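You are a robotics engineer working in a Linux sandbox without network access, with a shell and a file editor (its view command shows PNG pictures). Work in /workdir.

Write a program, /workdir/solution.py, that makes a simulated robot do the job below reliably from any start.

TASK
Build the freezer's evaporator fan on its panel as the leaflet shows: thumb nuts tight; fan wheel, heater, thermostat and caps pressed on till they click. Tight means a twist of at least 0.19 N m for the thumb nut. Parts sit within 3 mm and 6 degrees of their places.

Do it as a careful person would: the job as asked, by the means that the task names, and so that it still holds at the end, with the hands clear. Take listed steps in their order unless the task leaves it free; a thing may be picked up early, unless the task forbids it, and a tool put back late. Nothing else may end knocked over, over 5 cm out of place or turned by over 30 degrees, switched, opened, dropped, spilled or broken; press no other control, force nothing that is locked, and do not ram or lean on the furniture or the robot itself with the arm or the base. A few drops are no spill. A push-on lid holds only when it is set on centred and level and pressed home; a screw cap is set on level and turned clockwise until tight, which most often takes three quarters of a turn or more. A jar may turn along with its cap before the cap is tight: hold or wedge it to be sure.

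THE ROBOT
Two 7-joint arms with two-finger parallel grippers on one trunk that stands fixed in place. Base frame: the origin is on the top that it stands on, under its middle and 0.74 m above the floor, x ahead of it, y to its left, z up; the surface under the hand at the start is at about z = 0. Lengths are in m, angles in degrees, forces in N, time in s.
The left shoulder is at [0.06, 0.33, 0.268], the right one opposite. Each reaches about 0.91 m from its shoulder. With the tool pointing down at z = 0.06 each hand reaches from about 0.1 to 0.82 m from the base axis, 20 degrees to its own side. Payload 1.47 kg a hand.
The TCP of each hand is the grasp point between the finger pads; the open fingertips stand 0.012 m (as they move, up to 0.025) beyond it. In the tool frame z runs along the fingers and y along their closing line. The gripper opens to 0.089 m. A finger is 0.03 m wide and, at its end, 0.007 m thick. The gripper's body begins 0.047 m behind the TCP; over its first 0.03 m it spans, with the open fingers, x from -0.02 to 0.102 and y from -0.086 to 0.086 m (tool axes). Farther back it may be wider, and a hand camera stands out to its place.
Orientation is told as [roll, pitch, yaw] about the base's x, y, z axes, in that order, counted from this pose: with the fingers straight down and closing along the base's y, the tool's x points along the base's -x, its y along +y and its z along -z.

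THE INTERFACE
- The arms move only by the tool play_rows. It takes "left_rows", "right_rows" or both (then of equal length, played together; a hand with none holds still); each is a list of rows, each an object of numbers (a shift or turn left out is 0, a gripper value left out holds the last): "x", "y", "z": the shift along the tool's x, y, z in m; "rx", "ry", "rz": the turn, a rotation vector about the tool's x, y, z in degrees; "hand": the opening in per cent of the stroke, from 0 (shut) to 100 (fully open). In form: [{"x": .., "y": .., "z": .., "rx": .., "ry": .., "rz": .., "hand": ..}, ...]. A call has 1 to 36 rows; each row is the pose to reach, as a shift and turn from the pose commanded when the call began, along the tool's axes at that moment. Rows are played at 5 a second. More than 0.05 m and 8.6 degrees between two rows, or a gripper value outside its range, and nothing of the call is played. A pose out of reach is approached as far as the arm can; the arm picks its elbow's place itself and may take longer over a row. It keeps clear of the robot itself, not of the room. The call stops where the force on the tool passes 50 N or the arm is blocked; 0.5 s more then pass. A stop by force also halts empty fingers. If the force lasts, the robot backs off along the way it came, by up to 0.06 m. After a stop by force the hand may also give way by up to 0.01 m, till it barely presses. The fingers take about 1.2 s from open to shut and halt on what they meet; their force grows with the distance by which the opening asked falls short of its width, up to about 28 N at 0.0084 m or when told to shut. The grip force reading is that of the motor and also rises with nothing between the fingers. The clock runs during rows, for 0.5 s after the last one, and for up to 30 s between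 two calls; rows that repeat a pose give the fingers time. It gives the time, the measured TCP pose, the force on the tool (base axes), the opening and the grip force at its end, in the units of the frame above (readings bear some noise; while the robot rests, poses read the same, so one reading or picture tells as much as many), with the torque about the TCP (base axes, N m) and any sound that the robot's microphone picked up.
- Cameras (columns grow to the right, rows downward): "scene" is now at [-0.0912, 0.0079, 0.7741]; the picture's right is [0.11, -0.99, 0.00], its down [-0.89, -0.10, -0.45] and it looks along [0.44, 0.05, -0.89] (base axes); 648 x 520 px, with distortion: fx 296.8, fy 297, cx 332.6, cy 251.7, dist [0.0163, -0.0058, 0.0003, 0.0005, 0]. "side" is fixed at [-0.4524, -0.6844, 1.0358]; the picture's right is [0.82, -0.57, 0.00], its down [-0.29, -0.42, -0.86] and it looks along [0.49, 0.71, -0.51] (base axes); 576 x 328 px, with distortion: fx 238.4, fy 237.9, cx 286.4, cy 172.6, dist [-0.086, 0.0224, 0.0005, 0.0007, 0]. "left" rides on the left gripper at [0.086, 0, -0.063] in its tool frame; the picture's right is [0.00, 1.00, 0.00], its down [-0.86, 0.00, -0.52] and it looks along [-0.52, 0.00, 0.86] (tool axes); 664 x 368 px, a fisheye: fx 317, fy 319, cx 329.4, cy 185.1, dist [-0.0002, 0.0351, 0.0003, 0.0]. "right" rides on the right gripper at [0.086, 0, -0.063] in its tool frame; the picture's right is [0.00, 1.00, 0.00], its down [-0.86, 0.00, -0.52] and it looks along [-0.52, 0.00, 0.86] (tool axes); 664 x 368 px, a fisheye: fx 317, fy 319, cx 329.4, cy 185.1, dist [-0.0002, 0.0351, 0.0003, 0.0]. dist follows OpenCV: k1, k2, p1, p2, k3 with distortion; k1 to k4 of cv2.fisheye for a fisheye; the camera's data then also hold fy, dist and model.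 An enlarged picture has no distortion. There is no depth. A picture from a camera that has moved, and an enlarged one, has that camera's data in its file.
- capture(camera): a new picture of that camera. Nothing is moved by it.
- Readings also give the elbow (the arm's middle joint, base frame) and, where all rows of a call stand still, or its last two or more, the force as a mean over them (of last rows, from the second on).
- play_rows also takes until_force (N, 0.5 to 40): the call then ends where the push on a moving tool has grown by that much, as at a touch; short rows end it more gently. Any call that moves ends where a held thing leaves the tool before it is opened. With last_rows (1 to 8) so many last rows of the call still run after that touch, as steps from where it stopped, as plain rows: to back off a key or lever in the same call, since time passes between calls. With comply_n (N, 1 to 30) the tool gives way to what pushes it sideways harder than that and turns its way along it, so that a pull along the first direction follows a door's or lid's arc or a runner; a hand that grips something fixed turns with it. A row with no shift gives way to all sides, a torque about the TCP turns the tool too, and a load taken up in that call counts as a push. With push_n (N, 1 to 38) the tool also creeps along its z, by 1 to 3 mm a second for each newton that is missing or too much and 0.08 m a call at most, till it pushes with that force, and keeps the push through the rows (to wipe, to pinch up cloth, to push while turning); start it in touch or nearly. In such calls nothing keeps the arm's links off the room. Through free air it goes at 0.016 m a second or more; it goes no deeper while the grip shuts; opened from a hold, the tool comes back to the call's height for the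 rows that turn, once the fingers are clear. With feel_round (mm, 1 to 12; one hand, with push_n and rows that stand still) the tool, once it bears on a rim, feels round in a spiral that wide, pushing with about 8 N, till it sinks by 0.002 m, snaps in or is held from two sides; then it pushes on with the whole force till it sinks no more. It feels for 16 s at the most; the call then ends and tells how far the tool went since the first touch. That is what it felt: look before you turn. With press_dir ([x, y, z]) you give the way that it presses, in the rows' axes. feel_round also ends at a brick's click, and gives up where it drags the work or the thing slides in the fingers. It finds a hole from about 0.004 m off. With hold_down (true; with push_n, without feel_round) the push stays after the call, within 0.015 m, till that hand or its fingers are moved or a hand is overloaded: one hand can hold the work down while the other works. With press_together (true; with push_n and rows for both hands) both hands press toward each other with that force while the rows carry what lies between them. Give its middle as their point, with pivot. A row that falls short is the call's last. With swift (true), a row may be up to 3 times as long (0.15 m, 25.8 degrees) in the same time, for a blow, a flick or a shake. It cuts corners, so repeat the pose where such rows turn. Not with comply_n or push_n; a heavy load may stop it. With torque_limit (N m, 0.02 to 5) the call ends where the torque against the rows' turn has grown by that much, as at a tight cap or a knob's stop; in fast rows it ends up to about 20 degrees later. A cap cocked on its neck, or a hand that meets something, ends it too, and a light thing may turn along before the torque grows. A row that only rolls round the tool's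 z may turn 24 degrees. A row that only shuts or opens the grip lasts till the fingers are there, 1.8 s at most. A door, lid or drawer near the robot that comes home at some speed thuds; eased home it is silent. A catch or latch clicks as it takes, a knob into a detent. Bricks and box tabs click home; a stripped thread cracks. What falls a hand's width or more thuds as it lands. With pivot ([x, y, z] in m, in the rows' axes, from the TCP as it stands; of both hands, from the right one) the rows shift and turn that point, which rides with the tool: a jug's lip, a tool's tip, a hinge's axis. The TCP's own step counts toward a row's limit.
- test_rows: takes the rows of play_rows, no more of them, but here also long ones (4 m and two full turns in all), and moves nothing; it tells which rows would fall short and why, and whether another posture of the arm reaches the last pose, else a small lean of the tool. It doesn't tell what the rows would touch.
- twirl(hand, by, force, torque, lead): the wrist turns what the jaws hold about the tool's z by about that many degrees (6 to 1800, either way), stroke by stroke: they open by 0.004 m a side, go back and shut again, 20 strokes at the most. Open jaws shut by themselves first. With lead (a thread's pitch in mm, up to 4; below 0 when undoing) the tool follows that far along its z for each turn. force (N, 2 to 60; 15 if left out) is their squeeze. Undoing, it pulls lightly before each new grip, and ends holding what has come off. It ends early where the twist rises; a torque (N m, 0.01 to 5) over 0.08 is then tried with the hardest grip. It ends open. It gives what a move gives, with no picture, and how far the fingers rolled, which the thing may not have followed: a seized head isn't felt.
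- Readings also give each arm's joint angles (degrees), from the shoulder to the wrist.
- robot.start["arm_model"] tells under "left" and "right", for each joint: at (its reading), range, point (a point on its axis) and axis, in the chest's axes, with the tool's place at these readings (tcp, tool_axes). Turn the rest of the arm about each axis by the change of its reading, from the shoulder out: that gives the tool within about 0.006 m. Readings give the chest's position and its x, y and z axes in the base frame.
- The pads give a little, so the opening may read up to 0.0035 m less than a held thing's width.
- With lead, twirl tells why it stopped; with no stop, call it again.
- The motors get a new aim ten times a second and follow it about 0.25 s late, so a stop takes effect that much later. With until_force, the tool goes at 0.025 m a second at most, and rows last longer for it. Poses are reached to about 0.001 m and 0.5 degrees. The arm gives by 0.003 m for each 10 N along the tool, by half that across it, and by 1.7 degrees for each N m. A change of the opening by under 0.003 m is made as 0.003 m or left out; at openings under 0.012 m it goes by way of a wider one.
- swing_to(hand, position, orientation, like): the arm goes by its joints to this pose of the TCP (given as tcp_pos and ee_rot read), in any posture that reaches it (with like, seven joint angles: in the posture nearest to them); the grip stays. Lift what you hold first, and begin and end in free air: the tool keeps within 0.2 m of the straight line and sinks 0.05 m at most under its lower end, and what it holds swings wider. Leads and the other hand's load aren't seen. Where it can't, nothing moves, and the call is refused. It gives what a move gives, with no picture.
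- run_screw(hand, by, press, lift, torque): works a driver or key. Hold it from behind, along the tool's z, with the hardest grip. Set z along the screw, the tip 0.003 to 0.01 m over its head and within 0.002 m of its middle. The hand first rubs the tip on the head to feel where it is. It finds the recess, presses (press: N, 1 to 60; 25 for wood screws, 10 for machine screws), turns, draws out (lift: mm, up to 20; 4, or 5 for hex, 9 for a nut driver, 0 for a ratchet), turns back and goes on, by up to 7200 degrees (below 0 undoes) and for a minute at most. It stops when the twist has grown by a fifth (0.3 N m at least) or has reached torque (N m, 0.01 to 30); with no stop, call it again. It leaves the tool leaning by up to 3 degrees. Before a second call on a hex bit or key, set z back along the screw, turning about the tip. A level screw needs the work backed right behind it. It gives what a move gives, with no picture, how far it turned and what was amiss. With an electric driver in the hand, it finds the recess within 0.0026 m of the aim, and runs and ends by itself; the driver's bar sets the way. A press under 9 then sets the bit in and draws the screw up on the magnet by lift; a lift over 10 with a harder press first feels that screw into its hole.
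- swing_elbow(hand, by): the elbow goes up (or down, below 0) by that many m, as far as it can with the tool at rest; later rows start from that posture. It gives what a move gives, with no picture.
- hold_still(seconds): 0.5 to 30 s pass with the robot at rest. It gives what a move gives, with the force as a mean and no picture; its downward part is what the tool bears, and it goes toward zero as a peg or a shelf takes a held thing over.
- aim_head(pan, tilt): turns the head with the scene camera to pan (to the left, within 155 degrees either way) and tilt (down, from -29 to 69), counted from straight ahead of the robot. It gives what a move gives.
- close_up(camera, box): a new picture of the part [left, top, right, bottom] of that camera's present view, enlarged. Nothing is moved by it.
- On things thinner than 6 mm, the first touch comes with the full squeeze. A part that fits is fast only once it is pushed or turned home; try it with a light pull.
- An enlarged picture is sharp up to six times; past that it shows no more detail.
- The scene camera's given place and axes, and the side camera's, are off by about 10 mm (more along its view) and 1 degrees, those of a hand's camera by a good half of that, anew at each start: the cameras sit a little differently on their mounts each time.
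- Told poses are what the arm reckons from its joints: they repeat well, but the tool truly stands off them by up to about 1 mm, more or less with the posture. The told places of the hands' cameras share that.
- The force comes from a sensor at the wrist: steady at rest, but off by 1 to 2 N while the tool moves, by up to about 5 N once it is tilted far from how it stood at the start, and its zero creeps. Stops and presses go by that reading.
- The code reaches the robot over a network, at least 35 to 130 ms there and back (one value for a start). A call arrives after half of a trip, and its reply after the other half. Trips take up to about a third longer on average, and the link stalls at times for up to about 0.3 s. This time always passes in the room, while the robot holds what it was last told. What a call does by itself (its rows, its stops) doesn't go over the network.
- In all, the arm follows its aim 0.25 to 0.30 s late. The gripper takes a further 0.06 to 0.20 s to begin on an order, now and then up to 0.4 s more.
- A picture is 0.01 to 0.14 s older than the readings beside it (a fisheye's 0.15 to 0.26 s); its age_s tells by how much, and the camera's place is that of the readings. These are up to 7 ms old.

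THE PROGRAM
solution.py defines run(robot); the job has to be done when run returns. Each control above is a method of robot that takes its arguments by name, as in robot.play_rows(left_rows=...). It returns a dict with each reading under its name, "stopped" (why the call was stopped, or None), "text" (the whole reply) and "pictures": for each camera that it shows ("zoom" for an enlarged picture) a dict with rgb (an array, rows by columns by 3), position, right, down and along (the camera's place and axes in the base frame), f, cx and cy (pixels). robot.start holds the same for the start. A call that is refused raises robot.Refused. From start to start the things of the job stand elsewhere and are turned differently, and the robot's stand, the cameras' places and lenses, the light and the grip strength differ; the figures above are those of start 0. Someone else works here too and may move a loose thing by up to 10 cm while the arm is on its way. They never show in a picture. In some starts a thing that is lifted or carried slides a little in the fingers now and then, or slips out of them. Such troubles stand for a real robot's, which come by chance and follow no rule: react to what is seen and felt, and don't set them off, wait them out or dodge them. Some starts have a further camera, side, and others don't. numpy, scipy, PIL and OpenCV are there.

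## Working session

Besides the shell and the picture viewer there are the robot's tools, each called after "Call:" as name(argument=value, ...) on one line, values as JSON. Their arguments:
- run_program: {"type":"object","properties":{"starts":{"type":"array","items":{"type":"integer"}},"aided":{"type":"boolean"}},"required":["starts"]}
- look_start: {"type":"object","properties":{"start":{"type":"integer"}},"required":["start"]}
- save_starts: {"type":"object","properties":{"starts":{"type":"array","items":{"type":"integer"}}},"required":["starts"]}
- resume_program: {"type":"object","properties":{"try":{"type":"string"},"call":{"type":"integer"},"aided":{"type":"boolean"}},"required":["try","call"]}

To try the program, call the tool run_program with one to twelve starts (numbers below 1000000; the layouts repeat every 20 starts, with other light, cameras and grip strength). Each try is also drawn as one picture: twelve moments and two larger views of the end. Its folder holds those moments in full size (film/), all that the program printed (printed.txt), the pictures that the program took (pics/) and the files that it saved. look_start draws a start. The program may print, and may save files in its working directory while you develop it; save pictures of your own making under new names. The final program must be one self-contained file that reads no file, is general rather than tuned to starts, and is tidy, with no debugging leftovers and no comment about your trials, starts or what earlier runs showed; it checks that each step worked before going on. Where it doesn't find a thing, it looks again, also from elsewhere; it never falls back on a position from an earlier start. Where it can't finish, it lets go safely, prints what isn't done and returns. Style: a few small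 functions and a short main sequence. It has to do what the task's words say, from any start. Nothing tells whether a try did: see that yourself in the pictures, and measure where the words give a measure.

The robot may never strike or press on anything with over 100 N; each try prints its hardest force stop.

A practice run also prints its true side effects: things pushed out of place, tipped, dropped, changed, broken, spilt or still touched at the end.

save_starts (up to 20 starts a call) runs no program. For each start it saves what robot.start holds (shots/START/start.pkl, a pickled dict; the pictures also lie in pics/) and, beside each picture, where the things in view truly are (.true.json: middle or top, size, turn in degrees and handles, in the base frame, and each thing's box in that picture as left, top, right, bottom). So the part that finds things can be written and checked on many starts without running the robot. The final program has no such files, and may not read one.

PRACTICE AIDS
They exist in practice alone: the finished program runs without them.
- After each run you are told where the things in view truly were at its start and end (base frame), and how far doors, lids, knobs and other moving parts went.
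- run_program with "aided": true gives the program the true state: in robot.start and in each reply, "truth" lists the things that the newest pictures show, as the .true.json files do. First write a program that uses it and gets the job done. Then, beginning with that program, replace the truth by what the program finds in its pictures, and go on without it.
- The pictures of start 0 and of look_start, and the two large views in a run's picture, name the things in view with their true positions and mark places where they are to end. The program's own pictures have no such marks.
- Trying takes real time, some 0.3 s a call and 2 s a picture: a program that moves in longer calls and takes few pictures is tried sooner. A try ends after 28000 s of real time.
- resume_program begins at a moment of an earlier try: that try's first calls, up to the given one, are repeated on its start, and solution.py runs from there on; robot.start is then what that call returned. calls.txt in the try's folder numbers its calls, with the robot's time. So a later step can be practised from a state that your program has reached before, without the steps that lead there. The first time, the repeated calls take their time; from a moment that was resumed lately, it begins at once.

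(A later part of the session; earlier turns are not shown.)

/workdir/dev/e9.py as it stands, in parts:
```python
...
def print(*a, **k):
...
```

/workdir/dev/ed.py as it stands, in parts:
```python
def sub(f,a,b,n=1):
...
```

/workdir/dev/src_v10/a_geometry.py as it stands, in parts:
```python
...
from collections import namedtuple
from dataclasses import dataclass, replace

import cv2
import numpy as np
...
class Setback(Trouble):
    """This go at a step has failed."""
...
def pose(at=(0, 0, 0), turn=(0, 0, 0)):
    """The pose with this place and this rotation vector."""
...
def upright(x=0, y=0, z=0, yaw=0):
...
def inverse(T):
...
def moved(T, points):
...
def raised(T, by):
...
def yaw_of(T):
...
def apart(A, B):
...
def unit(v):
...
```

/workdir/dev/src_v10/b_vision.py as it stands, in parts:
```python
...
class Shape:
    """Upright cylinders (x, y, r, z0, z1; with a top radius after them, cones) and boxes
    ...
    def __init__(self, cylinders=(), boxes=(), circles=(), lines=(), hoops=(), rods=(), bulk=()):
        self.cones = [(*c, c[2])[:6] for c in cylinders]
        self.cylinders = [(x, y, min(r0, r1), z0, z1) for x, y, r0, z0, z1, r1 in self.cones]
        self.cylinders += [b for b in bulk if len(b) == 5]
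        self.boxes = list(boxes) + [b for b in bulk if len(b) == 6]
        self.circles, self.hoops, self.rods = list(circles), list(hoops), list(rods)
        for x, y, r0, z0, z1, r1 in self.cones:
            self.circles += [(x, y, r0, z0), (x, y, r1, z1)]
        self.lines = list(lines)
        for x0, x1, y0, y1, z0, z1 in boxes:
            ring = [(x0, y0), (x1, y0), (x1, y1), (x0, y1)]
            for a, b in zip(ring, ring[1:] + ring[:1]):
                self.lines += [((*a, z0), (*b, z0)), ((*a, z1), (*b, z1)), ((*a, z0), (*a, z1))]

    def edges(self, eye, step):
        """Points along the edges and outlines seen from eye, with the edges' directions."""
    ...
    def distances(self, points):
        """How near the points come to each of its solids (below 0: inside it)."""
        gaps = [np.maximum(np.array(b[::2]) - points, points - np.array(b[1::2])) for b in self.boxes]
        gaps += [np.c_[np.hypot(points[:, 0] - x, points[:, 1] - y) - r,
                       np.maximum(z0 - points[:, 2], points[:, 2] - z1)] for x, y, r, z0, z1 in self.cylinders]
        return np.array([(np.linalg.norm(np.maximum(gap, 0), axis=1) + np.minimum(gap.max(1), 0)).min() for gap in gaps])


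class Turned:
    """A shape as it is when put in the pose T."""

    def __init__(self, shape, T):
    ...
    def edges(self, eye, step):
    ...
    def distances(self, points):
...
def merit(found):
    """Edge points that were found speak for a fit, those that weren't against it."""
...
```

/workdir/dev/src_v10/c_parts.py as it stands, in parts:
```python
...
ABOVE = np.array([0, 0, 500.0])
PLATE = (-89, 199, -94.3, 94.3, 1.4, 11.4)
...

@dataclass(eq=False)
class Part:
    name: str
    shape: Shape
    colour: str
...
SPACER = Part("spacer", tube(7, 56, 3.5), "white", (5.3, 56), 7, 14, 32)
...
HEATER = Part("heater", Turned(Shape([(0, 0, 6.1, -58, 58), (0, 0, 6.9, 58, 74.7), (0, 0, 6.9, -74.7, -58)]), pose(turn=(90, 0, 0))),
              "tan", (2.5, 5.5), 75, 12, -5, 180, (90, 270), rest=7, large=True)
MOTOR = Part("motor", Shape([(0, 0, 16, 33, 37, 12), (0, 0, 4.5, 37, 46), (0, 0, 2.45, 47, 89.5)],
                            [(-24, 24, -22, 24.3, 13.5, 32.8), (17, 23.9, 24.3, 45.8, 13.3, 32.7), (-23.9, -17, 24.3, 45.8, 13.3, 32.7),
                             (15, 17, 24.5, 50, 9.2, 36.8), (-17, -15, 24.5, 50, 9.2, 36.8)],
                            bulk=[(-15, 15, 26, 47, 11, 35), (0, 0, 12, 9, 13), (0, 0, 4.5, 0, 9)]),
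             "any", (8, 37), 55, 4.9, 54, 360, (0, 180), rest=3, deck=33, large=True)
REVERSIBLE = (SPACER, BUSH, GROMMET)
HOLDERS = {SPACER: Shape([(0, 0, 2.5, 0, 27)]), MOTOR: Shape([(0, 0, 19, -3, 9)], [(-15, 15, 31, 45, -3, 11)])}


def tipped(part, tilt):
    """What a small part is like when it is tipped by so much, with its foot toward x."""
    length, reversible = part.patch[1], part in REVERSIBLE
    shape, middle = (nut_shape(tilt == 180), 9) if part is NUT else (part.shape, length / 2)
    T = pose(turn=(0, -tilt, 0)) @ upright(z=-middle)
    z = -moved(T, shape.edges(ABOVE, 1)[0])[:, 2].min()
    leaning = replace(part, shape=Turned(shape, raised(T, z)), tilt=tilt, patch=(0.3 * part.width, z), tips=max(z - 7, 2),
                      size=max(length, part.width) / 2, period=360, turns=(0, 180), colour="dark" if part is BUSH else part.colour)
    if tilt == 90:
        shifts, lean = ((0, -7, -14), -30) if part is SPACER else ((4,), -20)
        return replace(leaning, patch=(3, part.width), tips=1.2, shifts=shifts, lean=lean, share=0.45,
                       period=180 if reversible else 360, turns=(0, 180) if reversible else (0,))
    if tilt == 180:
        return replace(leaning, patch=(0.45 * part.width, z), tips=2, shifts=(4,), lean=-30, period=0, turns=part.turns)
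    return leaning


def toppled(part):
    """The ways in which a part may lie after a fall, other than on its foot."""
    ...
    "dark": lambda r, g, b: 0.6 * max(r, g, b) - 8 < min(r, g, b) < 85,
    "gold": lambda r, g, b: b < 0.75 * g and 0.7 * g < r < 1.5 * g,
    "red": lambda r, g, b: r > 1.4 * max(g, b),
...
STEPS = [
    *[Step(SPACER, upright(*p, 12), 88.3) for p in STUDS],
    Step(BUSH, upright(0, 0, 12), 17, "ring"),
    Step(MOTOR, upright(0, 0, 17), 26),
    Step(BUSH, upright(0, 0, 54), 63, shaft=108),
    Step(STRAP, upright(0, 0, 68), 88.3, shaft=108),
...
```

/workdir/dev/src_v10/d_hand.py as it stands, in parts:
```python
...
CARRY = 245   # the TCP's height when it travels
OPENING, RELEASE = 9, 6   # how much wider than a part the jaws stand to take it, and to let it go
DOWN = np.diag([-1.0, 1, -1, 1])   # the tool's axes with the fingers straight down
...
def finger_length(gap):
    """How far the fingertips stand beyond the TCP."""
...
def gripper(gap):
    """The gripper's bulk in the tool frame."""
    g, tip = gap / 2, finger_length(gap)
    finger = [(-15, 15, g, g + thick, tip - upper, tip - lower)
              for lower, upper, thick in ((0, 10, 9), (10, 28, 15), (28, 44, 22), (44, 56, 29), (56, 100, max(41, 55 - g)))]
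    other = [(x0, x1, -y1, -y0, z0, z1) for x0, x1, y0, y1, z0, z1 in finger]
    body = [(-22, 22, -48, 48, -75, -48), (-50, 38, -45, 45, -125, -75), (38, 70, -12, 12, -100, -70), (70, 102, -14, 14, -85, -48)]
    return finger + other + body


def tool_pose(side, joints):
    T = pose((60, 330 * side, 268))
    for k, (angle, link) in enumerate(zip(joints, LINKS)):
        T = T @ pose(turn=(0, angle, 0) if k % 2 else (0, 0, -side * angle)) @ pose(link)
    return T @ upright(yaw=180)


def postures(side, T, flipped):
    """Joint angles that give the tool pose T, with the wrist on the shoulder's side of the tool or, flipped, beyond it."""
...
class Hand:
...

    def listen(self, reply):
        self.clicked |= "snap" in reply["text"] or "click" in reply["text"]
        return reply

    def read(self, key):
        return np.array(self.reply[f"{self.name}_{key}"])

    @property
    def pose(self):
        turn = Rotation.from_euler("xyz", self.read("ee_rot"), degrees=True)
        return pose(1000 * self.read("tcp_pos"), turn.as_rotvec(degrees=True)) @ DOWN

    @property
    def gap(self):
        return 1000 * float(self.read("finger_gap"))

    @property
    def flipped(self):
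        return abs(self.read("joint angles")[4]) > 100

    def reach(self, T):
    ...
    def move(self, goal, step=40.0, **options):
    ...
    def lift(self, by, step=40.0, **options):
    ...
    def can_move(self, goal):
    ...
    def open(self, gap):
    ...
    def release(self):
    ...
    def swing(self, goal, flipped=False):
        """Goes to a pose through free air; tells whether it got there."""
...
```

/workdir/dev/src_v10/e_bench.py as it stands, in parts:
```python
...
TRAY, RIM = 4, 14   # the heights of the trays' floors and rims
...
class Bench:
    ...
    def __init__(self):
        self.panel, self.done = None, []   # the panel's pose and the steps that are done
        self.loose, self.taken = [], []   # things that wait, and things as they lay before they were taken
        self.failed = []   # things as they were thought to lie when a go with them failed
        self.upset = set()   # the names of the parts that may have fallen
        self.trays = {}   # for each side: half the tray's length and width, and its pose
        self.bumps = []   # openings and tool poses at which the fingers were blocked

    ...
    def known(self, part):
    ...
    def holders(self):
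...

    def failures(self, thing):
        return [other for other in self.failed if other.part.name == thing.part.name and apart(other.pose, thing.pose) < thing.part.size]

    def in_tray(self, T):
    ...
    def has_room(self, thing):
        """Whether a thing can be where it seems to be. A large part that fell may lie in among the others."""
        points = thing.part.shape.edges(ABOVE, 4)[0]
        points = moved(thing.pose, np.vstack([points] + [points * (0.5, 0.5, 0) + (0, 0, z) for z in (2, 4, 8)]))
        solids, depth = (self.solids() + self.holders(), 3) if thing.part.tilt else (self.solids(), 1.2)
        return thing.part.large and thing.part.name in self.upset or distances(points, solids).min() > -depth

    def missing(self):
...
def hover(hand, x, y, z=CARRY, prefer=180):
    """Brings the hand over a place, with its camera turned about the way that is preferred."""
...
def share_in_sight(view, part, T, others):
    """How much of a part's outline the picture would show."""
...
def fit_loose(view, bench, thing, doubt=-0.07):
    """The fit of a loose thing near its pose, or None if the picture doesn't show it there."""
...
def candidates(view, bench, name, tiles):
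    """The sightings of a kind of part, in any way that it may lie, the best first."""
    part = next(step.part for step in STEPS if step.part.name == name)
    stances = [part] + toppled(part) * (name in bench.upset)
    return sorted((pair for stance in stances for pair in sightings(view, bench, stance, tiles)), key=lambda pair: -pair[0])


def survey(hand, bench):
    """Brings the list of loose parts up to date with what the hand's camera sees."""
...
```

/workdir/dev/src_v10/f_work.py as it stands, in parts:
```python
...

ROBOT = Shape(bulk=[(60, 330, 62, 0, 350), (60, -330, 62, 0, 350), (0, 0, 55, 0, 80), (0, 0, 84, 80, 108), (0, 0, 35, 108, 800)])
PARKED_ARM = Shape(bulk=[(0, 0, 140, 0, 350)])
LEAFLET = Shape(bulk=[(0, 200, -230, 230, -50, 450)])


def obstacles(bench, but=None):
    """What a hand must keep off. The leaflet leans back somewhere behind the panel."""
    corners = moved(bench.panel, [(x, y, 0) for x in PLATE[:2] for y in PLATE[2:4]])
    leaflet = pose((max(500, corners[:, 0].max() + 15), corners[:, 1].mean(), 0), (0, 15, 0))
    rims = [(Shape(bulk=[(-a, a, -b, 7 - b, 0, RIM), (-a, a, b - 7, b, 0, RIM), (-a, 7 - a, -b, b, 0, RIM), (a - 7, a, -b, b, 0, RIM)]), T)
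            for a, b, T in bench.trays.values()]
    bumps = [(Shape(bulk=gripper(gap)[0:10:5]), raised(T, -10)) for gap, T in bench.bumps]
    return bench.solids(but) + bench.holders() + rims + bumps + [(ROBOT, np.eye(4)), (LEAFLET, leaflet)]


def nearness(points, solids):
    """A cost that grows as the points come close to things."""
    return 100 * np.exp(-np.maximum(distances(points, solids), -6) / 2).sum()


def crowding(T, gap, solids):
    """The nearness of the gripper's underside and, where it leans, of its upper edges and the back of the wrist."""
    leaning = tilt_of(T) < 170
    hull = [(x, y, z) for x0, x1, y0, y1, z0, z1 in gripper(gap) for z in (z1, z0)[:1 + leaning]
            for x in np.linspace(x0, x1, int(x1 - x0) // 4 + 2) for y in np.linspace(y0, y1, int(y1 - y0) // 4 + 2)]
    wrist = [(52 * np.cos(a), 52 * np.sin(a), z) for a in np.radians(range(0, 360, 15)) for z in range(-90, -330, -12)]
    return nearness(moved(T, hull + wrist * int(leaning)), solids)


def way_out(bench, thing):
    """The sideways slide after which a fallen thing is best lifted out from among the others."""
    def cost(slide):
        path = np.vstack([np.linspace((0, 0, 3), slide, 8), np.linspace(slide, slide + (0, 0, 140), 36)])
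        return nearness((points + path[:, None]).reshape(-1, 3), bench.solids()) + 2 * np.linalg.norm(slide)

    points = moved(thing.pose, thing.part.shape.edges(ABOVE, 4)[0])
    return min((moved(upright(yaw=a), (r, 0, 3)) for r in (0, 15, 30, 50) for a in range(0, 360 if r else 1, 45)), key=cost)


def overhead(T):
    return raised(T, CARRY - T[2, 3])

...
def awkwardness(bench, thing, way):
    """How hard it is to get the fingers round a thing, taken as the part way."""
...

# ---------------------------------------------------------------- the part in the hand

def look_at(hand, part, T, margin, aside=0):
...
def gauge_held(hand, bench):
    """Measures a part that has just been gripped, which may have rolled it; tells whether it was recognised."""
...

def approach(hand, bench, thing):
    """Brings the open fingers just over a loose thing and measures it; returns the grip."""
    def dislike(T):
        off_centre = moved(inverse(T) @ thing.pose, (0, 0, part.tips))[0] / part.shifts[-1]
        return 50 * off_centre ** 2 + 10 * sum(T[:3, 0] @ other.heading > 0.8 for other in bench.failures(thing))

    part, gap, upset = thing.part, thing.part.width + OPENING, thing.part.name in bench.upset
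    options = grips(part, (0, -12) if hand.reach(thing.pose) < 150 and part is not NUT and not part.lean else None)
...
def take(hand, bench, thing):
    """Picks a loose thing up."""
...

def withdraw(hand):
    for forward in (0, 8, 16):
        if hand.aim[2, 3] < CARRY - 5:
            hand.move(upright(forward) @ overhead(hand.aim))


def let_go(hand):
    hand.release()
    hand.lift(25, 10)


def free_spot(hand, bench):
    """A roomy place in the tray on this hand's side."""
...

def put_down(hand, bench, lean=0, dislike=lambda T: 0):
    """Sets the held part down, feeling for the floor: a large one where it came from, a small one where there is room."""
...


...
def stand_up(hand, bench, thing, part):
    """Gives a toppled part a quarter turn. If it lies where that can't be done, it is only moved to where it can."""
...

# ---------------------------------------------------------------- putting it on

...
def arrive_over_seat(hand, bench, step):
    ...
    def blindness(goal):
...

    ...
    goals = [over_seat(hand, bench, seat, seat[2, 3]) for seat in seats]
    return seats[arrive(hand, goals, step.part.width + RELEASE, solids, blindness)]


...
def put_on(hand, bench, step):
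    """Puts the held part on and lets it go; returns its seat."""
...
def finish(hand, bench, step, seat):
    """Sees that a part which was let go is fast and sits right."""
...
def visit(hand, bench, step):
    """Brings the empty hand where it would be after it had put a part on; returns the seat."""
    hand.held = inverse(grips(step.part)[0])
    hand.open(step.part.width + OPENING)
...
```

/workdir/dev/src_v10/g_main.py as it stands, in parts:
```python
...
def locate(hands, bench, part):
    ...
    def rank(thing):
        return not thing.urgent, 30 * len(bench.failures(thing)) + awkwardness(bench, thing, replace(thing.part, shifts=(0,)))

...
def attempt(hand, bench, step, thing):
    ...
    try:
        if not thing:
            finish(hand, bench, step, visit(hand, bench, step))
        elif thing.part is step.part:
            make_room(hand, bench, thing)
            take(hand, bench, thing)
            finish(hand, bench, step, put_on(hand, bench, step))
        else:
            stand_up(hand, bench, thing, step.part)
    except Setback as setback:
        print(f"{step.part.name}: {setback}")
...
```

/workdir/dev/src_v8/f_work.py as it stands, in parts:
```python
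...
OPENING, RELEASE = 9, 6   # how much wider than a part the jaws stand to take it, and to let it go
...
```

```bash
cd /workdir; cat dev/ed.py; cat > /tmp/p.py <<'E'
exec(open('/workdir/dev/ed.py').read())
sub('src/a_geometry.py','from dataclasses import dataclass, replace\n','from dataclasses import dataclass, replace\nfrom functools import lru_cache\n')
sub('src/b_vision.py','''for x, y, r, z0, z1 in self.cylinders]
        return np.array(''','''for x, y, r, z0, z1 in self.cylinders]
        gaps += [np.c_[np.hypot(np.hypot(points[:, 0], points[:, 1]) - r, points[:, 2] - z) - wire] for r, z, wire in self.hoops]
        for a, b, wire in self.rods:
            along, offset = np.subtract(b, a), points - a
            offset -= np.outer(np.clip(offset @ along / (along @ along), 0, 1), along)
            gaps.append(np.c_[np.linalg.norm(offset, axis=1) - wire])
        return np.array(''')
sub('src/c_parts.py','''HOLDERS = {SPACER: Shape([(0, 0, 2.5, 0, 27)]), MOTOR: Shape([(0, 0, 19, -3, 9)], [(-15, 15, 31, 45, -3, 11)])}
''','''HOLDERS = {SPACER: Shape([(0, 0, 2.5, 0, 27)]), MOTOR: Shape([(0, 0, 19, -3, 9)], [(-15, 15, 31, 45, -3, 11)]),
           HEATER: Shape(boxes=[(-12, 12, y - 4, y + 4, -7, 1) for y in (-65, 65)])}
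''')
sub('src/c_parts.py','patch=(0.45 * part.width, z), tips=2','patch=(5.3, length), tips=2')
sub('src/c_parts.py','0.7 * g < r < 1.5 * g','0.5 * g < r < 1.5 * g')
open('src/c_parts.py','a').write('PARTS = {step.part.name: step.part for step in STEPS}\n')
sub('src/d_hand.py','(70, 102, -14, 14, -85, -48)]','(70, 102, -14, 14, -125, -48)]')
sub('src/d_hand.py','''def tool_pose(side''','''@lru_cache
def skin(gap):
    """Points all over the gripper and the wrist, in the tool frame."""
    grids = [np.stack(np.meshgrid(*[np.linspace(a, b, int(b - a) // 4 + 2) for a, b in zip(box[::2], box[1::2])]), -1)
             for box in gripper(gap)]
    wrist = [(52 * np.cos(a), 52 * np.sin(a), z) for a in np.radians(range(0, 360, 15)) for z in range(-125, -330, -12)]
    return np.vstack([np.take(grid, (0, -1), axis).reshape(-1, 3) for grid in grids for axis in range(3)] + [wrist])


def overhead(T):
    return raised(T, CARRY - T[2, 3])


def backed(T, by):
    """The tool's pose when it is drawn back along its fingers till it stands so much higher."""
    return T @ upright(z=by / T[2, 2])


def tool_pose(side''')
sub('src/d_hand.py','''    @property
    def flipped(self):''','''    @property
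    def load(self):
        return -self.read("contact_force")[2]

    @property
    def flipped(self):''')
sub('src/e_bench.py','''

@dataclass(eq=False)
class Thing:''','''ROBOT = Shape(bulk=[(60, 330, 62, 0, 350), (60, -330, 62, 0, 350), (0, 0, 55, 0, 80), (0, 0, 84, 80, 108), (0, 0, 35, 108, 800)])
LEAFLET = Shape(bulk=[(0, 200, -230, 230, -50, 450)])


@dataclass(eq=False)
class Thing:''')
sub('src/e_bench.py','''    def failures(self''','''    def scenery(self):
        """The robot, and the leaflet, which leans back somewhere behind the panel."""
        corners = moved(self.panel, [(x, y, 0) for x in PLATE[:2] for y in PLATE[2:4]])
        return [(ROBOT, np.eye(4)), (LEAFLET, pose((max(500, corners[:, 0].max() + 15), corners[:, 1].mean(), 0), (0, 15, 0)))]

    def failures(self''')
sub('src/e_bench.py','''        solids, depth = (self.solids() + self.holders(), 3) if thing.part.tilt else (self.solids(), 1.2)
''','''        solids, depth = (self.solids() + self.holders(), 3) if thing.part.tilt else (self.solids(), 1.2)
        solids += [] if self.in_tray(thing.pose) else self.scenery()
''')
sub('src/e_bench.py','''    part = next(step.part for step in STEPS if step.part.name == name)
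    stances = [part] + toppled(part) * (name in bench.upset)''','''    stances = [PARTS[name]] + toppled(PARTS[name]) * (name in bench.upset)''')

s=open('src/f_work.py').read()
a=s.index('ROBOT = Shape'); b=s.index('# ---------------------------------------------------------------- the part in the hand')
s=s[:a]+'''PARKED_ARM = Shape(bulk=[(0, 0, 140, 0, 350)])
HOPELESS = 1500   # the crowding at which a pose isn't even tried
Grip = namedtuple("Grip", "part pose dislike")   # the part as it is held, and the tool's pose in that part's frame


def obstacles(bench, but=None):
    """What a hand must keep off."""
    rims = [(Shape(bulk=[(-a, a, -b, 7 - b, 0, RIM), (-a, a, b - 7, b, 0, RIM), (-a, 7 - a, -b, b, 0, RIM), (a - 7, a, -b, b, 0, RIM)]), T)
            for a, b, T in bench.trays.values()]
    return bench.solids(but) + bench.holders() + bench.scenery() + rims


def nearness(points, solids):
    """A cost that grows as the points come close to things."""
    return 100 * np.exp(-np.maximum(distances(points, solids), -6) / 2).sum()


def crowding(T, gap, solids):
    return nearness(moved(T, skin(gap)), solids)


def way_out(bench, thing):
    """The sideways slide after which a fallen thing is best lifted out from among the others."""
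    def cost(slide):
        path = np.vstack([np.linspace((0, 0, 3), slide, 8), np.linspace(slide, slide + (0, 0, 140), 36)])
        return nearness((points + path[:, None]).reshape(-1, 3), bench.solids()) + 2 * np.linalg.norm(slide)

    points = moved(thing.pose, thing.part.shape.edges(ABOVE, 4)[0])
    return min((moved(upright(yaw=a), (r, 0, 3)) for r in (0, 15, 30, 50) for a in range(0, 360 if r else 1, 45)), key=cost)


def arrive(hand, goals, solids):
    """Brings the hand over the best of these goals that it can go down to, each a pose, an opening and a dislike; returns which."""
    options, solids = [], solids + [(PARKED_ARM, upright(60, -330 * hand.side))]
    for k, (goal, gap, dislike) in enumerate(goals):
        cost = crowding(goal, gap, solids)
        for flipped in (False, True) if cost < HOPELESS else ():
            joints = [postures(hand.side, T, flipped) for T in (goal, overhead(backed(goal, 40)))]
            if all(joints):
                roll, spin = joints[0][0][[4, 6]]
                strain = 12 * (spin / 170) ** 4 + 15 * abs(np.sin(np.radians(roll))) + 20 * (flipped != hand.flipped)
                options.append((cost + dislike + strain, k, flipped))
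    for _, k, flipped in sorted(options)[:30]:
        goal = goals[k][0]
        margin = pose(2.5 * unit((60, 330 * hand.side, 0) - goal[:3, 3] * (1, 1, 0)))
        if hand.swing(overhead(backed(goal, 40)), flipped) and hand.can_move(margin @ goal):
            return k
    raise Setback("the arm can't get there")


def grips(part, leans=None, dislike=0):
    return [Grip(part, upright(part.centre, 0, part.tips + 15 * abs(np.sin(np.radians(lean))), turn) @ pose((shift, 0, 0), (0, lean, 0))
                 @ upright(z=finger_length(part.width)) @ DOWN, dislike + 2 * abs(lean) + (shift - part.shifts[0]) ** 2 / 2)
            for turn in part.turns for lean in leans or [part.lean] for shift in part.shifts]


def makeshifts(part, dislike):
    """Further grips, straight or by a corner of the fingers, that serve to get a small part out of a tight place."""
    base, ways = PARTS[part.name], [replace(part, turns=(0, 180)) if part.period else part]
    if part.tilt == 90:
        ways.append(replace(part, turns=(90, 270), width=base.patch[1], centre=moved(part.shape.T, (0, 0, base.patch[1] / 2))[0]))
    holds = {0: base.shifts} | {lean: np.array([0, 3, -3]) - 15 * np.cos(np.radians(lean)) for lean in (20, 35, 50, 62)}
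    return [grip for way in ways for lean, shifts in holds.items()
            for grip in grips(replace(way, lean=lean, shifts=shifts, tips=max(way.tips, 2)), None, dislike)]


def roomiest(bench, thing):
    """The least crowding at which a thing can be taken in the usual way, and the tool's pose for that."""
    solids, gap = obstacles(bench, thing), thing.part.width + OPENING
    poses = [thing.pose @ grip.pose for grip in grips(replace(thing.part, shifts=thing.part.shifts[:1]))]
    return min(((crowding(T, gap, solids), T) for T in poses), key=lambda pair: pair[0])


'''+s[b:]
open('src/f_work.py','w').write(s)
E
python3 /tmp/p.py
```

```text
def sub(f,a,b,n=1):
    f='/workdir/'+f; s=open(f).read(); assert s.count(a)>=1,(f,a); assert n!=1 or s.count(a)==1,(f,a,s.count(a)); open(f,'w').write(s.replace(a,b))
```

```bash
cd /workdir; cat > /tmp/p.py <<'E'
exec(open('/workdir/dev/ed.py').read())
s=open('src/f_work.py').read()
a=s.index('def roomiest'); b=s.index('# ---------------------------------------------------------------- the part in the hand')
s=s[:a]+'''def easiest(bench, thing):
    """How hard it is to take a thing in the usual way, and the tool's best pose for that."""
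    solids, gap = obstacles(bench, thing), thing.part.width + OPENING
    options = [(crowding(thing.pose @ T, gap, solids) + dislike, thing.pose @ T) for _, T, dislike in grips(thing.part)]
    return min(options, key=lambda option: option[0])


'''+s[b:]
a=s.index('def approach'); b=s.index('def withdraw')
s=s[:a]+'''def choose_grip(hand, bench, thing):
    """Brings the hand over a loose thing, turned for the best grip; returns that grip."""
    def goal(grip):
        T, gap = thing.pose @ grip.pose, grip.part.width + OPENING
        tried = 10 * sum(T[:3, 0] @ other.heading > 0.8 for other in failures)
        return T, gap, grip.dislike + tried + sum(min(crowding(T, gap, [bump]), 80) for bump in bench.bumps)

    part, failures = thing.part, bench.failures(thing)
    options = grips(part, (0, -12) if hand.reach(thing.pose) < 150 and part is not NUT and not part.lean else None)
    if part.name in bench.upset and not part.large and not thing.urgent:
        options += makeshifts(part, 110 - 40 * min(len(failures), 2))
    return options[arrive(hand, [goal(grip) for grip in options], obstacles(bench, thing))]


def approach(hand, bench, thing, grip):
    """Brings the open fingers just over a loose thing and measures it."""
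    part, gap, upset = thing.part, grip.part.width + OPENING, thing.part.name in bench.upset
    planned, thing.heading = crowding(thing.pose @ grip.pose, gap, obstacles(bench, thing)), hand.pose[:3, 0]
    survey(hand, bench)
    thing.phantom = thing not in bench.loose
    if thing.phantom or crowding(thing.pose @ grip.pose, gap, obstacles(bench, thing)) > 2 * planned + 20:
        raise Setback("things no longer lie as they did")
    hand.open(gap)
    hand.move(backed(thing.pose @ grip.pose, 40), **({"until_force": 8} if planned > 100 or upset else {}))
    view = look_at(hand, part, thing.pose, 15)
    found = fit_loose(view, bench, thing)
    bench.loose.remove(thing)
    if upset and not part.large:
        for score, other in candidates(view, bench, part.name, [thing.pose[:2, 3]])[:1]:
            if not found or score > 1.1 * merit(found):
                bench.loose.append(other)
                raise Setback("the part lies otherwise than it seemed")
    if found:
        thing.pose = found.pose
    elif share_in_sight(view, part, thing.pose, bench.solids()) > 0.4:
        thing.phantom = True
        raise Setback("the part is not where it was")


def seize(hand, bench, thing, grip):
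    part, goal = grip.part, thing.pose @ grip.pose
    if hand.move(goal, 5, until_force=6) and apart(hand.pose, goal) > (3 if part.lean else 2):
        bench.bumps.append((Shape(bulk=gripper(part.width + OPENING)[0:10:5]), hand.pose @ upright(z=10)))
        bench.loose.append(thing)
        raise Setback("the fingers did not get to the part")
    hand.grip(part)
    hand.part, hand.held, hand.clicked = part, inverse(hand.pose) @ thing.pose, False
    bench.taken, bench.bumps = bench.taken + [thing], []
    if abs(hand.gap - part.width) > 4 or part is PARTS[part.name] and not gauge_held(hand, bench):
        hand.release()
        raise Setback("the fingers missed the part")


def lift_clear(hand, bench, thing, unladen):
    """Lifts a gripped thing out of its place, unless it is caught or takes something else along."""
    part, start = hand.part, hand.aim
    stages = [raised(start, 20) if part is thing.part else backed(start, 40)]
    if part.large and part.name in bench.upset and not bench.in_tray(thing.pose):
        aside = pose(way_out(bench, thing)) @ start
        stages = [aside, raised(aside, max(20, 200 - start[2, 3]))]
    for stage in stages:
        caught = "force" in (hand.move(stage, 4, until_force=9) or "")
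        if caught or not part.large and hand.load > unladen + 1.7:
            hand.move(hand.aim if part.large else start, 4, until_force=4)
            hand.release()
            raise Setback("the part is held fast")


def take(hand, bench, thing):
    """Picks a loose thing up."""
    grip = choose_grip(hand, bench, thing)
    approach(hand, bench, thing, grip)
    entrance, unladen = hand.aim, hand.load
    try:
        seize(hand, bench, thing, grip)
        lift_clear(hand, bench, thing, unladen)
    except Setback:
        hand.move(backed(hand.aim, max(10, entrance[2, 3] - hand.aim[2, 3])), 10)
        raise
    withdraw(hand)


'''+s[b:]
a=s.index('def put_down'); b=s.index('# ---------------------------------------------------------------- putting it on')
s=s[:a]+'''def put_down(hand, bench, quarter_turn=False, dislike=lambda T: 0):
    """Sets the held part down, feeling for the floor: a large one where it came from, a small one where there is room."""
    part, goals = hand.part, []
    place = next(thing.pose for thing in bench.taken if thing.part.name == part.name)
    if not part.large or hand.reach(place) > 600:
        place = free_spot(hand, bench)
    leaning = pose(turn=(0, 60 if quarter_turn else part.lean, 0)) @ DOWN
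    for turn in range(0, 360, part.period if part.large else 15):
        tool = upright(yaw=yaw_of(place @ upright(yaw=turn) @ inverse(hand.held) @ DOWN)) @ leaning
        goals.append(pose(place[:3, 3] - (tool @ hand.held)[:3, 3]) @ tool)
    goal = goals[arrive(hand, [(T, part.width + RELEASE, dislike(T @ hand.held)) for T in goals], obstacles(bench))]
    hand.move(raised(goal, 45))
    hand.move(raised(goal, -6), 2, until_force=4)
    let_go(hand)
    withdraw(hand)
    hover(hand, *place[:2, 3])
    survey(hand, bench)


def set_aside(hand, bench, thing):
    """Puts a thing that was just taken where there is room; a toppled one gets a quarter turn if it is held for that."""
    bench.failed = []
    if hand.part is thing.part and thing.part.lean:
        put_down(hand, bench, quarter_turn=True)
    else:
        put_down(hand, bench, dislike=lambda T: easiest(bench, Thing(thing.part, T))[0] if thing.part.period else 0)


def make_room(hand, bench, thing):
    """Moves small things aside that keep the fingers from this one."""
    for _ in range(3):
        best = easiest(bench, thing)[1]
        hindering = [other for other in bench.loose if other is not thing and not other.part.large
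                     and crowding(best, thing.part.width + OPENING, [(other.part.shape, other.pose)]) > 150]
        if not hindering:
            return
        take(hand, bench, hindering[0])
        set_aside(hand, bench, hindering[0])


'''+s[b:]
open('src/f_work.py','w').write(s)
sub('src/f_work.py','''    hand.release()
    hand.lift(25, 10)''','''    hand.release()
    hand.move(backed(hand.aim, 25), 10)''')
sub('src/f_work.py','''    return seats[arrive(hand, goals, step.part.width + RELEASE, solids, blindness)]''','''    return seats[arrive(hand, [(T, step.part.width + RELEASE, blindness(T)) for T in goals], solids)]''')
sub('src/f_work.py','inverse(grips(step.part)[0])','inverse(grips(step.part)[0].pose)')
sub('src/e_bench.py','# openings and tool poses at which the fingers were blocked','# solids that stand for what has blocked the fingers')
sub('src/g_main.py','awkwardness(bench, thing, replace(thing.part, shifts=(0,)))','easiest(bench, thing)[0]')
sub('src/g_main.py','''        if not thing:
            finish(hand, bench, step, visit(hand, bench, step))
        elif thing.part is step.part:
            make_room(hand, bench, thing)
            take(hand, bench, thing)
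            finish(hand, bench, step, put_on(hand, bench, step))
        else:
            stand_up(hand, bench, thing, step.part)
''','''        if not thing:
            return finish(hand, bench, step, visit(hand, bench, step))
        make_room(hand, bench, thing)
        take(hand, bench, thing)
        if hand.part is step.part:
            finish(hand, bench, step, put_on(hand, bench, step))
        else:
            set_aside(hand, bench, thing)
''')
E
python3 /tmp/p.py; cat > /tmp/t.py <<'E'
exec(open('/workdir/dev/lib.py').read())
class H:
    def __init__(s,side): s.side=side; s.flipped=False
    def reach(s,T): return np.hypot(T[0, 3] - 60, T[1, 3] - 330 * s.side)
    def swing(s,*a): return True
    def can_move(s,*a): return True
for f,n in (('044_start10/v0663','grommet'),('044_start11/v0626','grommet'),('044_start14/v0889','cap'),('044_start12/v0672','grommet'),('044_start17/v0638','grommet'),('044_start16/v0784','cap')):
    try: v=load(f'runs/{f}.pkl')
    except Exception as e: print(e); continue
    b=v.bench; b.bumps=[]; t=b.known(PARTS[n])[0]; print(f,np.round(t.pose[:3,3]),t.part.tilt,np.round((inverse(b.panel)@t.pose)[:3,3]))
    for side in (1,-1):
        t0=time.time()
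        try:
            g=choose_grip(H(side),b,t); T=t.pose@g.pose; sol=obstacles(b,t); gap=g.part.width+OPENING
            way=[backed(T,z) for z in range(0,41,5)]+[raised(backed(T,40),z) for z in range(0,140,5)]
            print('  ',side,g.part.lean,g.part.width,round(g.dislike),round(yaw_of(T@DOWN)),round(crowding(T,gap,sol)),'way',[round(crowding(W,gap,sol)) for W in way[::3]],f'{time.time()-t0:.1f}s')
        except Setback as e: print('  ',side,e)
E
python3 /tmp/t.py
```

```text
044_start10/v0663 [383.  18.  11.] 0 [63. 48. 11.]
   1 0 16 12 150 767 way [767, 884, 365, 419, 419, 309, 307, 305, 57, 56, 0, 0, 0] 39.1s
   -1 0 16 12 150 767 way [767, 884, 365, 419, 419, 309, 307, 305, 57, 56, 0, 0, 0] 39.3s
044_start11/v0626 [239. -53.  11.] 0 [102. -71.  10.]
   1 20 16 154 0 203 way [203, 74, 3, 0, 0, 0, 1, 1, 0, 0, 0, 0, 0] 39.5s
   -1 20 16 154 0 203 way [203, 74, 3, 0, 0, 0, 1, 1, 0, 0, 0, 0, 0] 39.6s
044_start14/v0889 [361. 149.  11.] 0 [-54. -87.  12.]
   1 62 15 234 105 8 way [8, 0, 0, 0, 0, 0, 0, 0, 0, 0, 0, 0, 0] 38.4s
   -1 0 15 50 -105 610 way [610, 701, 1250, 335, 120, 15, 12, 12, 10, 4, 0, 0, 0] 38.5s
044_start12/v0672 [ 233. -138.    0.] 90 [224. -68.   1.]
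   1 0 16 50 87 368 way [368, 28, 0, 0, 0, 0, 0, 0, 0, 0, 0, 0, 0] 6.8s
   -1 35 16 184 -93 92 way [92, 37, 0, 0, 0, 0, 0, 0, 0, 0, 0, 0, 0] 6.8s
044_start17/v0638 [343.   9.  11.] 0 [18. 87. 11.]
   1 20 16 154 -30 27 way [27, 2, 1, 0, 0, 0, 0, 0, 0, 0, 0, 0, 0] 39.3s
   -1 20 16 154 -45 14 way [14, 0, 0, 0, 0, 0, 0, 0, 0, 0, 0, 0, 0] 39.5s
044_start16/v0784 [373. 179.   0.] 0 [ -13. -140.    0.]
   1 0 15 0 -75 11 way [11, 4, 0, 0, 0, 0, 0, 0, 0, 0, 0, 0, 0] 39.7s
   -1 0 15 0 -75 11 way [11, 4, 0, 0, 0, 0, 0, 0, 0, 0, 0, 0, 0] 39.6s
```

```bash
cd /workdir; cat > /tmp/p.py <<'E'
exec(open('/workdir/dev/ed.py').read())
sub('src/b_vision.py','''        self.circles, self.hoops, self.rods = list''','''        self.extents = np.reshape(self.boxes + [(x - r, x + r, y - r, y + r, z0, z1) for x, y, r, z0, z1 in self.cylinders], (-1, 3, 2))
        self.circles, self.hoops, self.rods = list''')
sub('src/b_vision.py','''        """How near the points come to each of its solids (below 0: inside it)."""
''','''        """How near the points come to each of its solids (below 0: inside it), unless they all keep well away."""
        for axis, (low, high) in enumerate(zip(self.extents.min((0, 2)), self.extents.max((0, 2)))):
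            points = points[(low - 15 < points[:, axis]) & (points[:, axis] < high + 15)]
        if not len(points):
            return [15]
''')
E
python3 /tmp/p.py; python3 /tmp/t.py; nproc; python3 -c "
import numpy; numpy.show_config()" | grep -i -A2 blas | head
```

```text
044_start10/v0663 [383.  18.  11.] 0 [63. 48. 11.]
   1 0 16 12 150 769 way [769, 885, 367, 420, 421, 311, 309, 307, 59, 58, 2, 2, 2] 9.6s
   -1 0 16 12 150 769 way [769, 885, 367, 420, 421, 311, 309, 307, 59, 58, 2, 2, 2] 10.2s
044_start11/v0626 [239. -53.  11.] 0 [102. -71.  10.]
   1 20 16 154 0 204 way [204, 75, 4, 2, 2, 2, 2, 2, 2, 2, 2, 2, 2] 8.7s
   -1 20 16 154 0 204 way [204, 75, 4, 2, 2, 2, 2, 2, 2, 2, 2, 2, 2] 8.4s
044_start14/v0889 [361. 149.  11.] 0 [-54. -87.  12.]
   1 62 15 234 105 9 way [9, 1, 2, 2, 2, 2, 2, 2, 2, 2, 2, 2, 2] 7.8s
   -1 0 15 50 -105 612 way [612, 702, 1252, 336, 121, 17, 13, 13, 12, 5, 2, 2, 2] 8.0s
044_start12/v0672 [ 233. -138.    0.] 90 [224. -68.   1.]
   1 0 16 50 87 369 way [369, 30, 1, 1, 1, 1, 1, 1, 1, 1, 1, 2, 2] 0.8s
   -1 35 16 184 -93 93 way [93, 38, 1, 1, 2, 2, 2, 2, 2, 2, 2, 2, 2] 0.9s
044_start17/v0638 [343.   9.  11.] 0 [18. 87. 11.]
   1 20 16 154 -30 29 way [29, 4, 2, 2, 1, 1, 1, 1, 1, 1, 2, 2, 2] 8.2s
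   -1 20 16 154 -45 15 way [15, 2, 2, 1, 1, 1, 1, 1, 1, 1, 2, 2, 2] 8.4s
044_start16/v0784 [373. 179.   0.] 0 [ -13. -140.    0.]
   1 0 15 0 -75 13 way [13, 6, 1, 1, 1, 2, 2, 2, 2, 2, 2, 2, 2] 5.0s
   -1 0 15 0 -75 13 way [13, 6, 1, 1, 1, 2, 2, 2, 2, 2, 2, 2, 2] 5.0s
2
    "blas": {
      "name": "scipy-openblas",
      "found": true,
      "version": "0.3.30",
--
      "openblas configuration": "OpenBLAS 0.3.30  USE64BITINT DYNAMIC_ARCH NO_AFFINITY Haswell MAX_THREADS=64",
      "pc file directory": "/project/.openblas"
    },
numpy/__config__.py:155: UserWarning: Install `pyyaml` for better output
  warnings.warn("Install `pyyaml` for better output", stacklevel=1)
```

```bash
cd /workdir; cat > dev/cover.py <<'E'
import os; os.environ['OPENBLAS_NUM_THREADS']='1'
exec(open('/workdir/dev/lib.py').read())
import sys
f,name,tilt,n=sys.argv[1],sys.argv[2],int(sys.argv[3]),int(sys.argv[4])
b=load(f'runs/{f}.pkl').bench; b.loose=[]; rng=np.random.default_rng(1); base=PARTS[name]; part=tipped(base,tilt) if tilt else base
FLOOR=(Shape(bulk=[(-500,900,-900,900,-50,-3)]),np.eye(4))
def best(t,gs,opening):
    sol=obstacles(b)+[FLOOR]; out=9999
    for g in gs:
        T=t.pose@g.pose
        if any(postures(s,T,fl) and postures(s,overhead(backed(T,40)),fl) for s in SIDES for fl in (False,True)):
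            c=crowding(T,g.part.width+opening,sol)
            if c<min(out,300): c=max([c]+[crowding(W,g.part.width+opening,sol) for W in [backed(T,20)]+[raised(backed(T,40),z) for z in (0,25,50,75)]])
            out=min(out,c)
            if out<60: break
    return round(out)
k=0
while k<n:
    x,y=rng.uniform(-85,150),rng.uniform(-90,90); t=Thing(part,b.panel@upright(x,y,11.4,rng.uniform(0,360)))
    pts=moved(t.pose,part.shape.edges(ABOVE,3)[0])
    if distances(pts,b.solids()).min()<0: continue
    k+=1
    ways=[replace(part, turns=(0, 180)) if part.period else part]
    if tilt==90: ways.append(replace(part, turns=(90, 270), width=base.patch[1], centre=moved(part.shape.T, (0, 0, base.patch[1] / 2))[0]))
    def gs(lean): return [g for w in ways for g in grips(replace(w,lean=lean,tips=2,shifts=base.shifts if lean==0 else np.array([0,3,-3])-np.sign(lean)*15*np.cos(np.radians(lean))))]
    r={0:best(t,gs(0),9)}
    if r[0]>120:
        for lean in (20,35,50,62,70,-25): r[lean]=best(t,gs(lean),9)
        if min(r.values())>120: r['narrow']=min((best(t,gs(l),5),l) for l in (0,20,35,50,62,70))
        print(round(x),round(y),r,flush=True)
E
(python3 dev/cover.py 044_start11/v0626 grommet 0 60 > /tmp/c1.txt &  python3 dev/cover.py 044_start14/v0889 cap 90 70 > /tmp/c2.txt; wait); cat /tmp/c1.txt; echo; cat /tmp/c2.txt
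```

```text
Still running in the background as job /tmp/bash_jobs.1000/27d416078607 (pid 12989).
```

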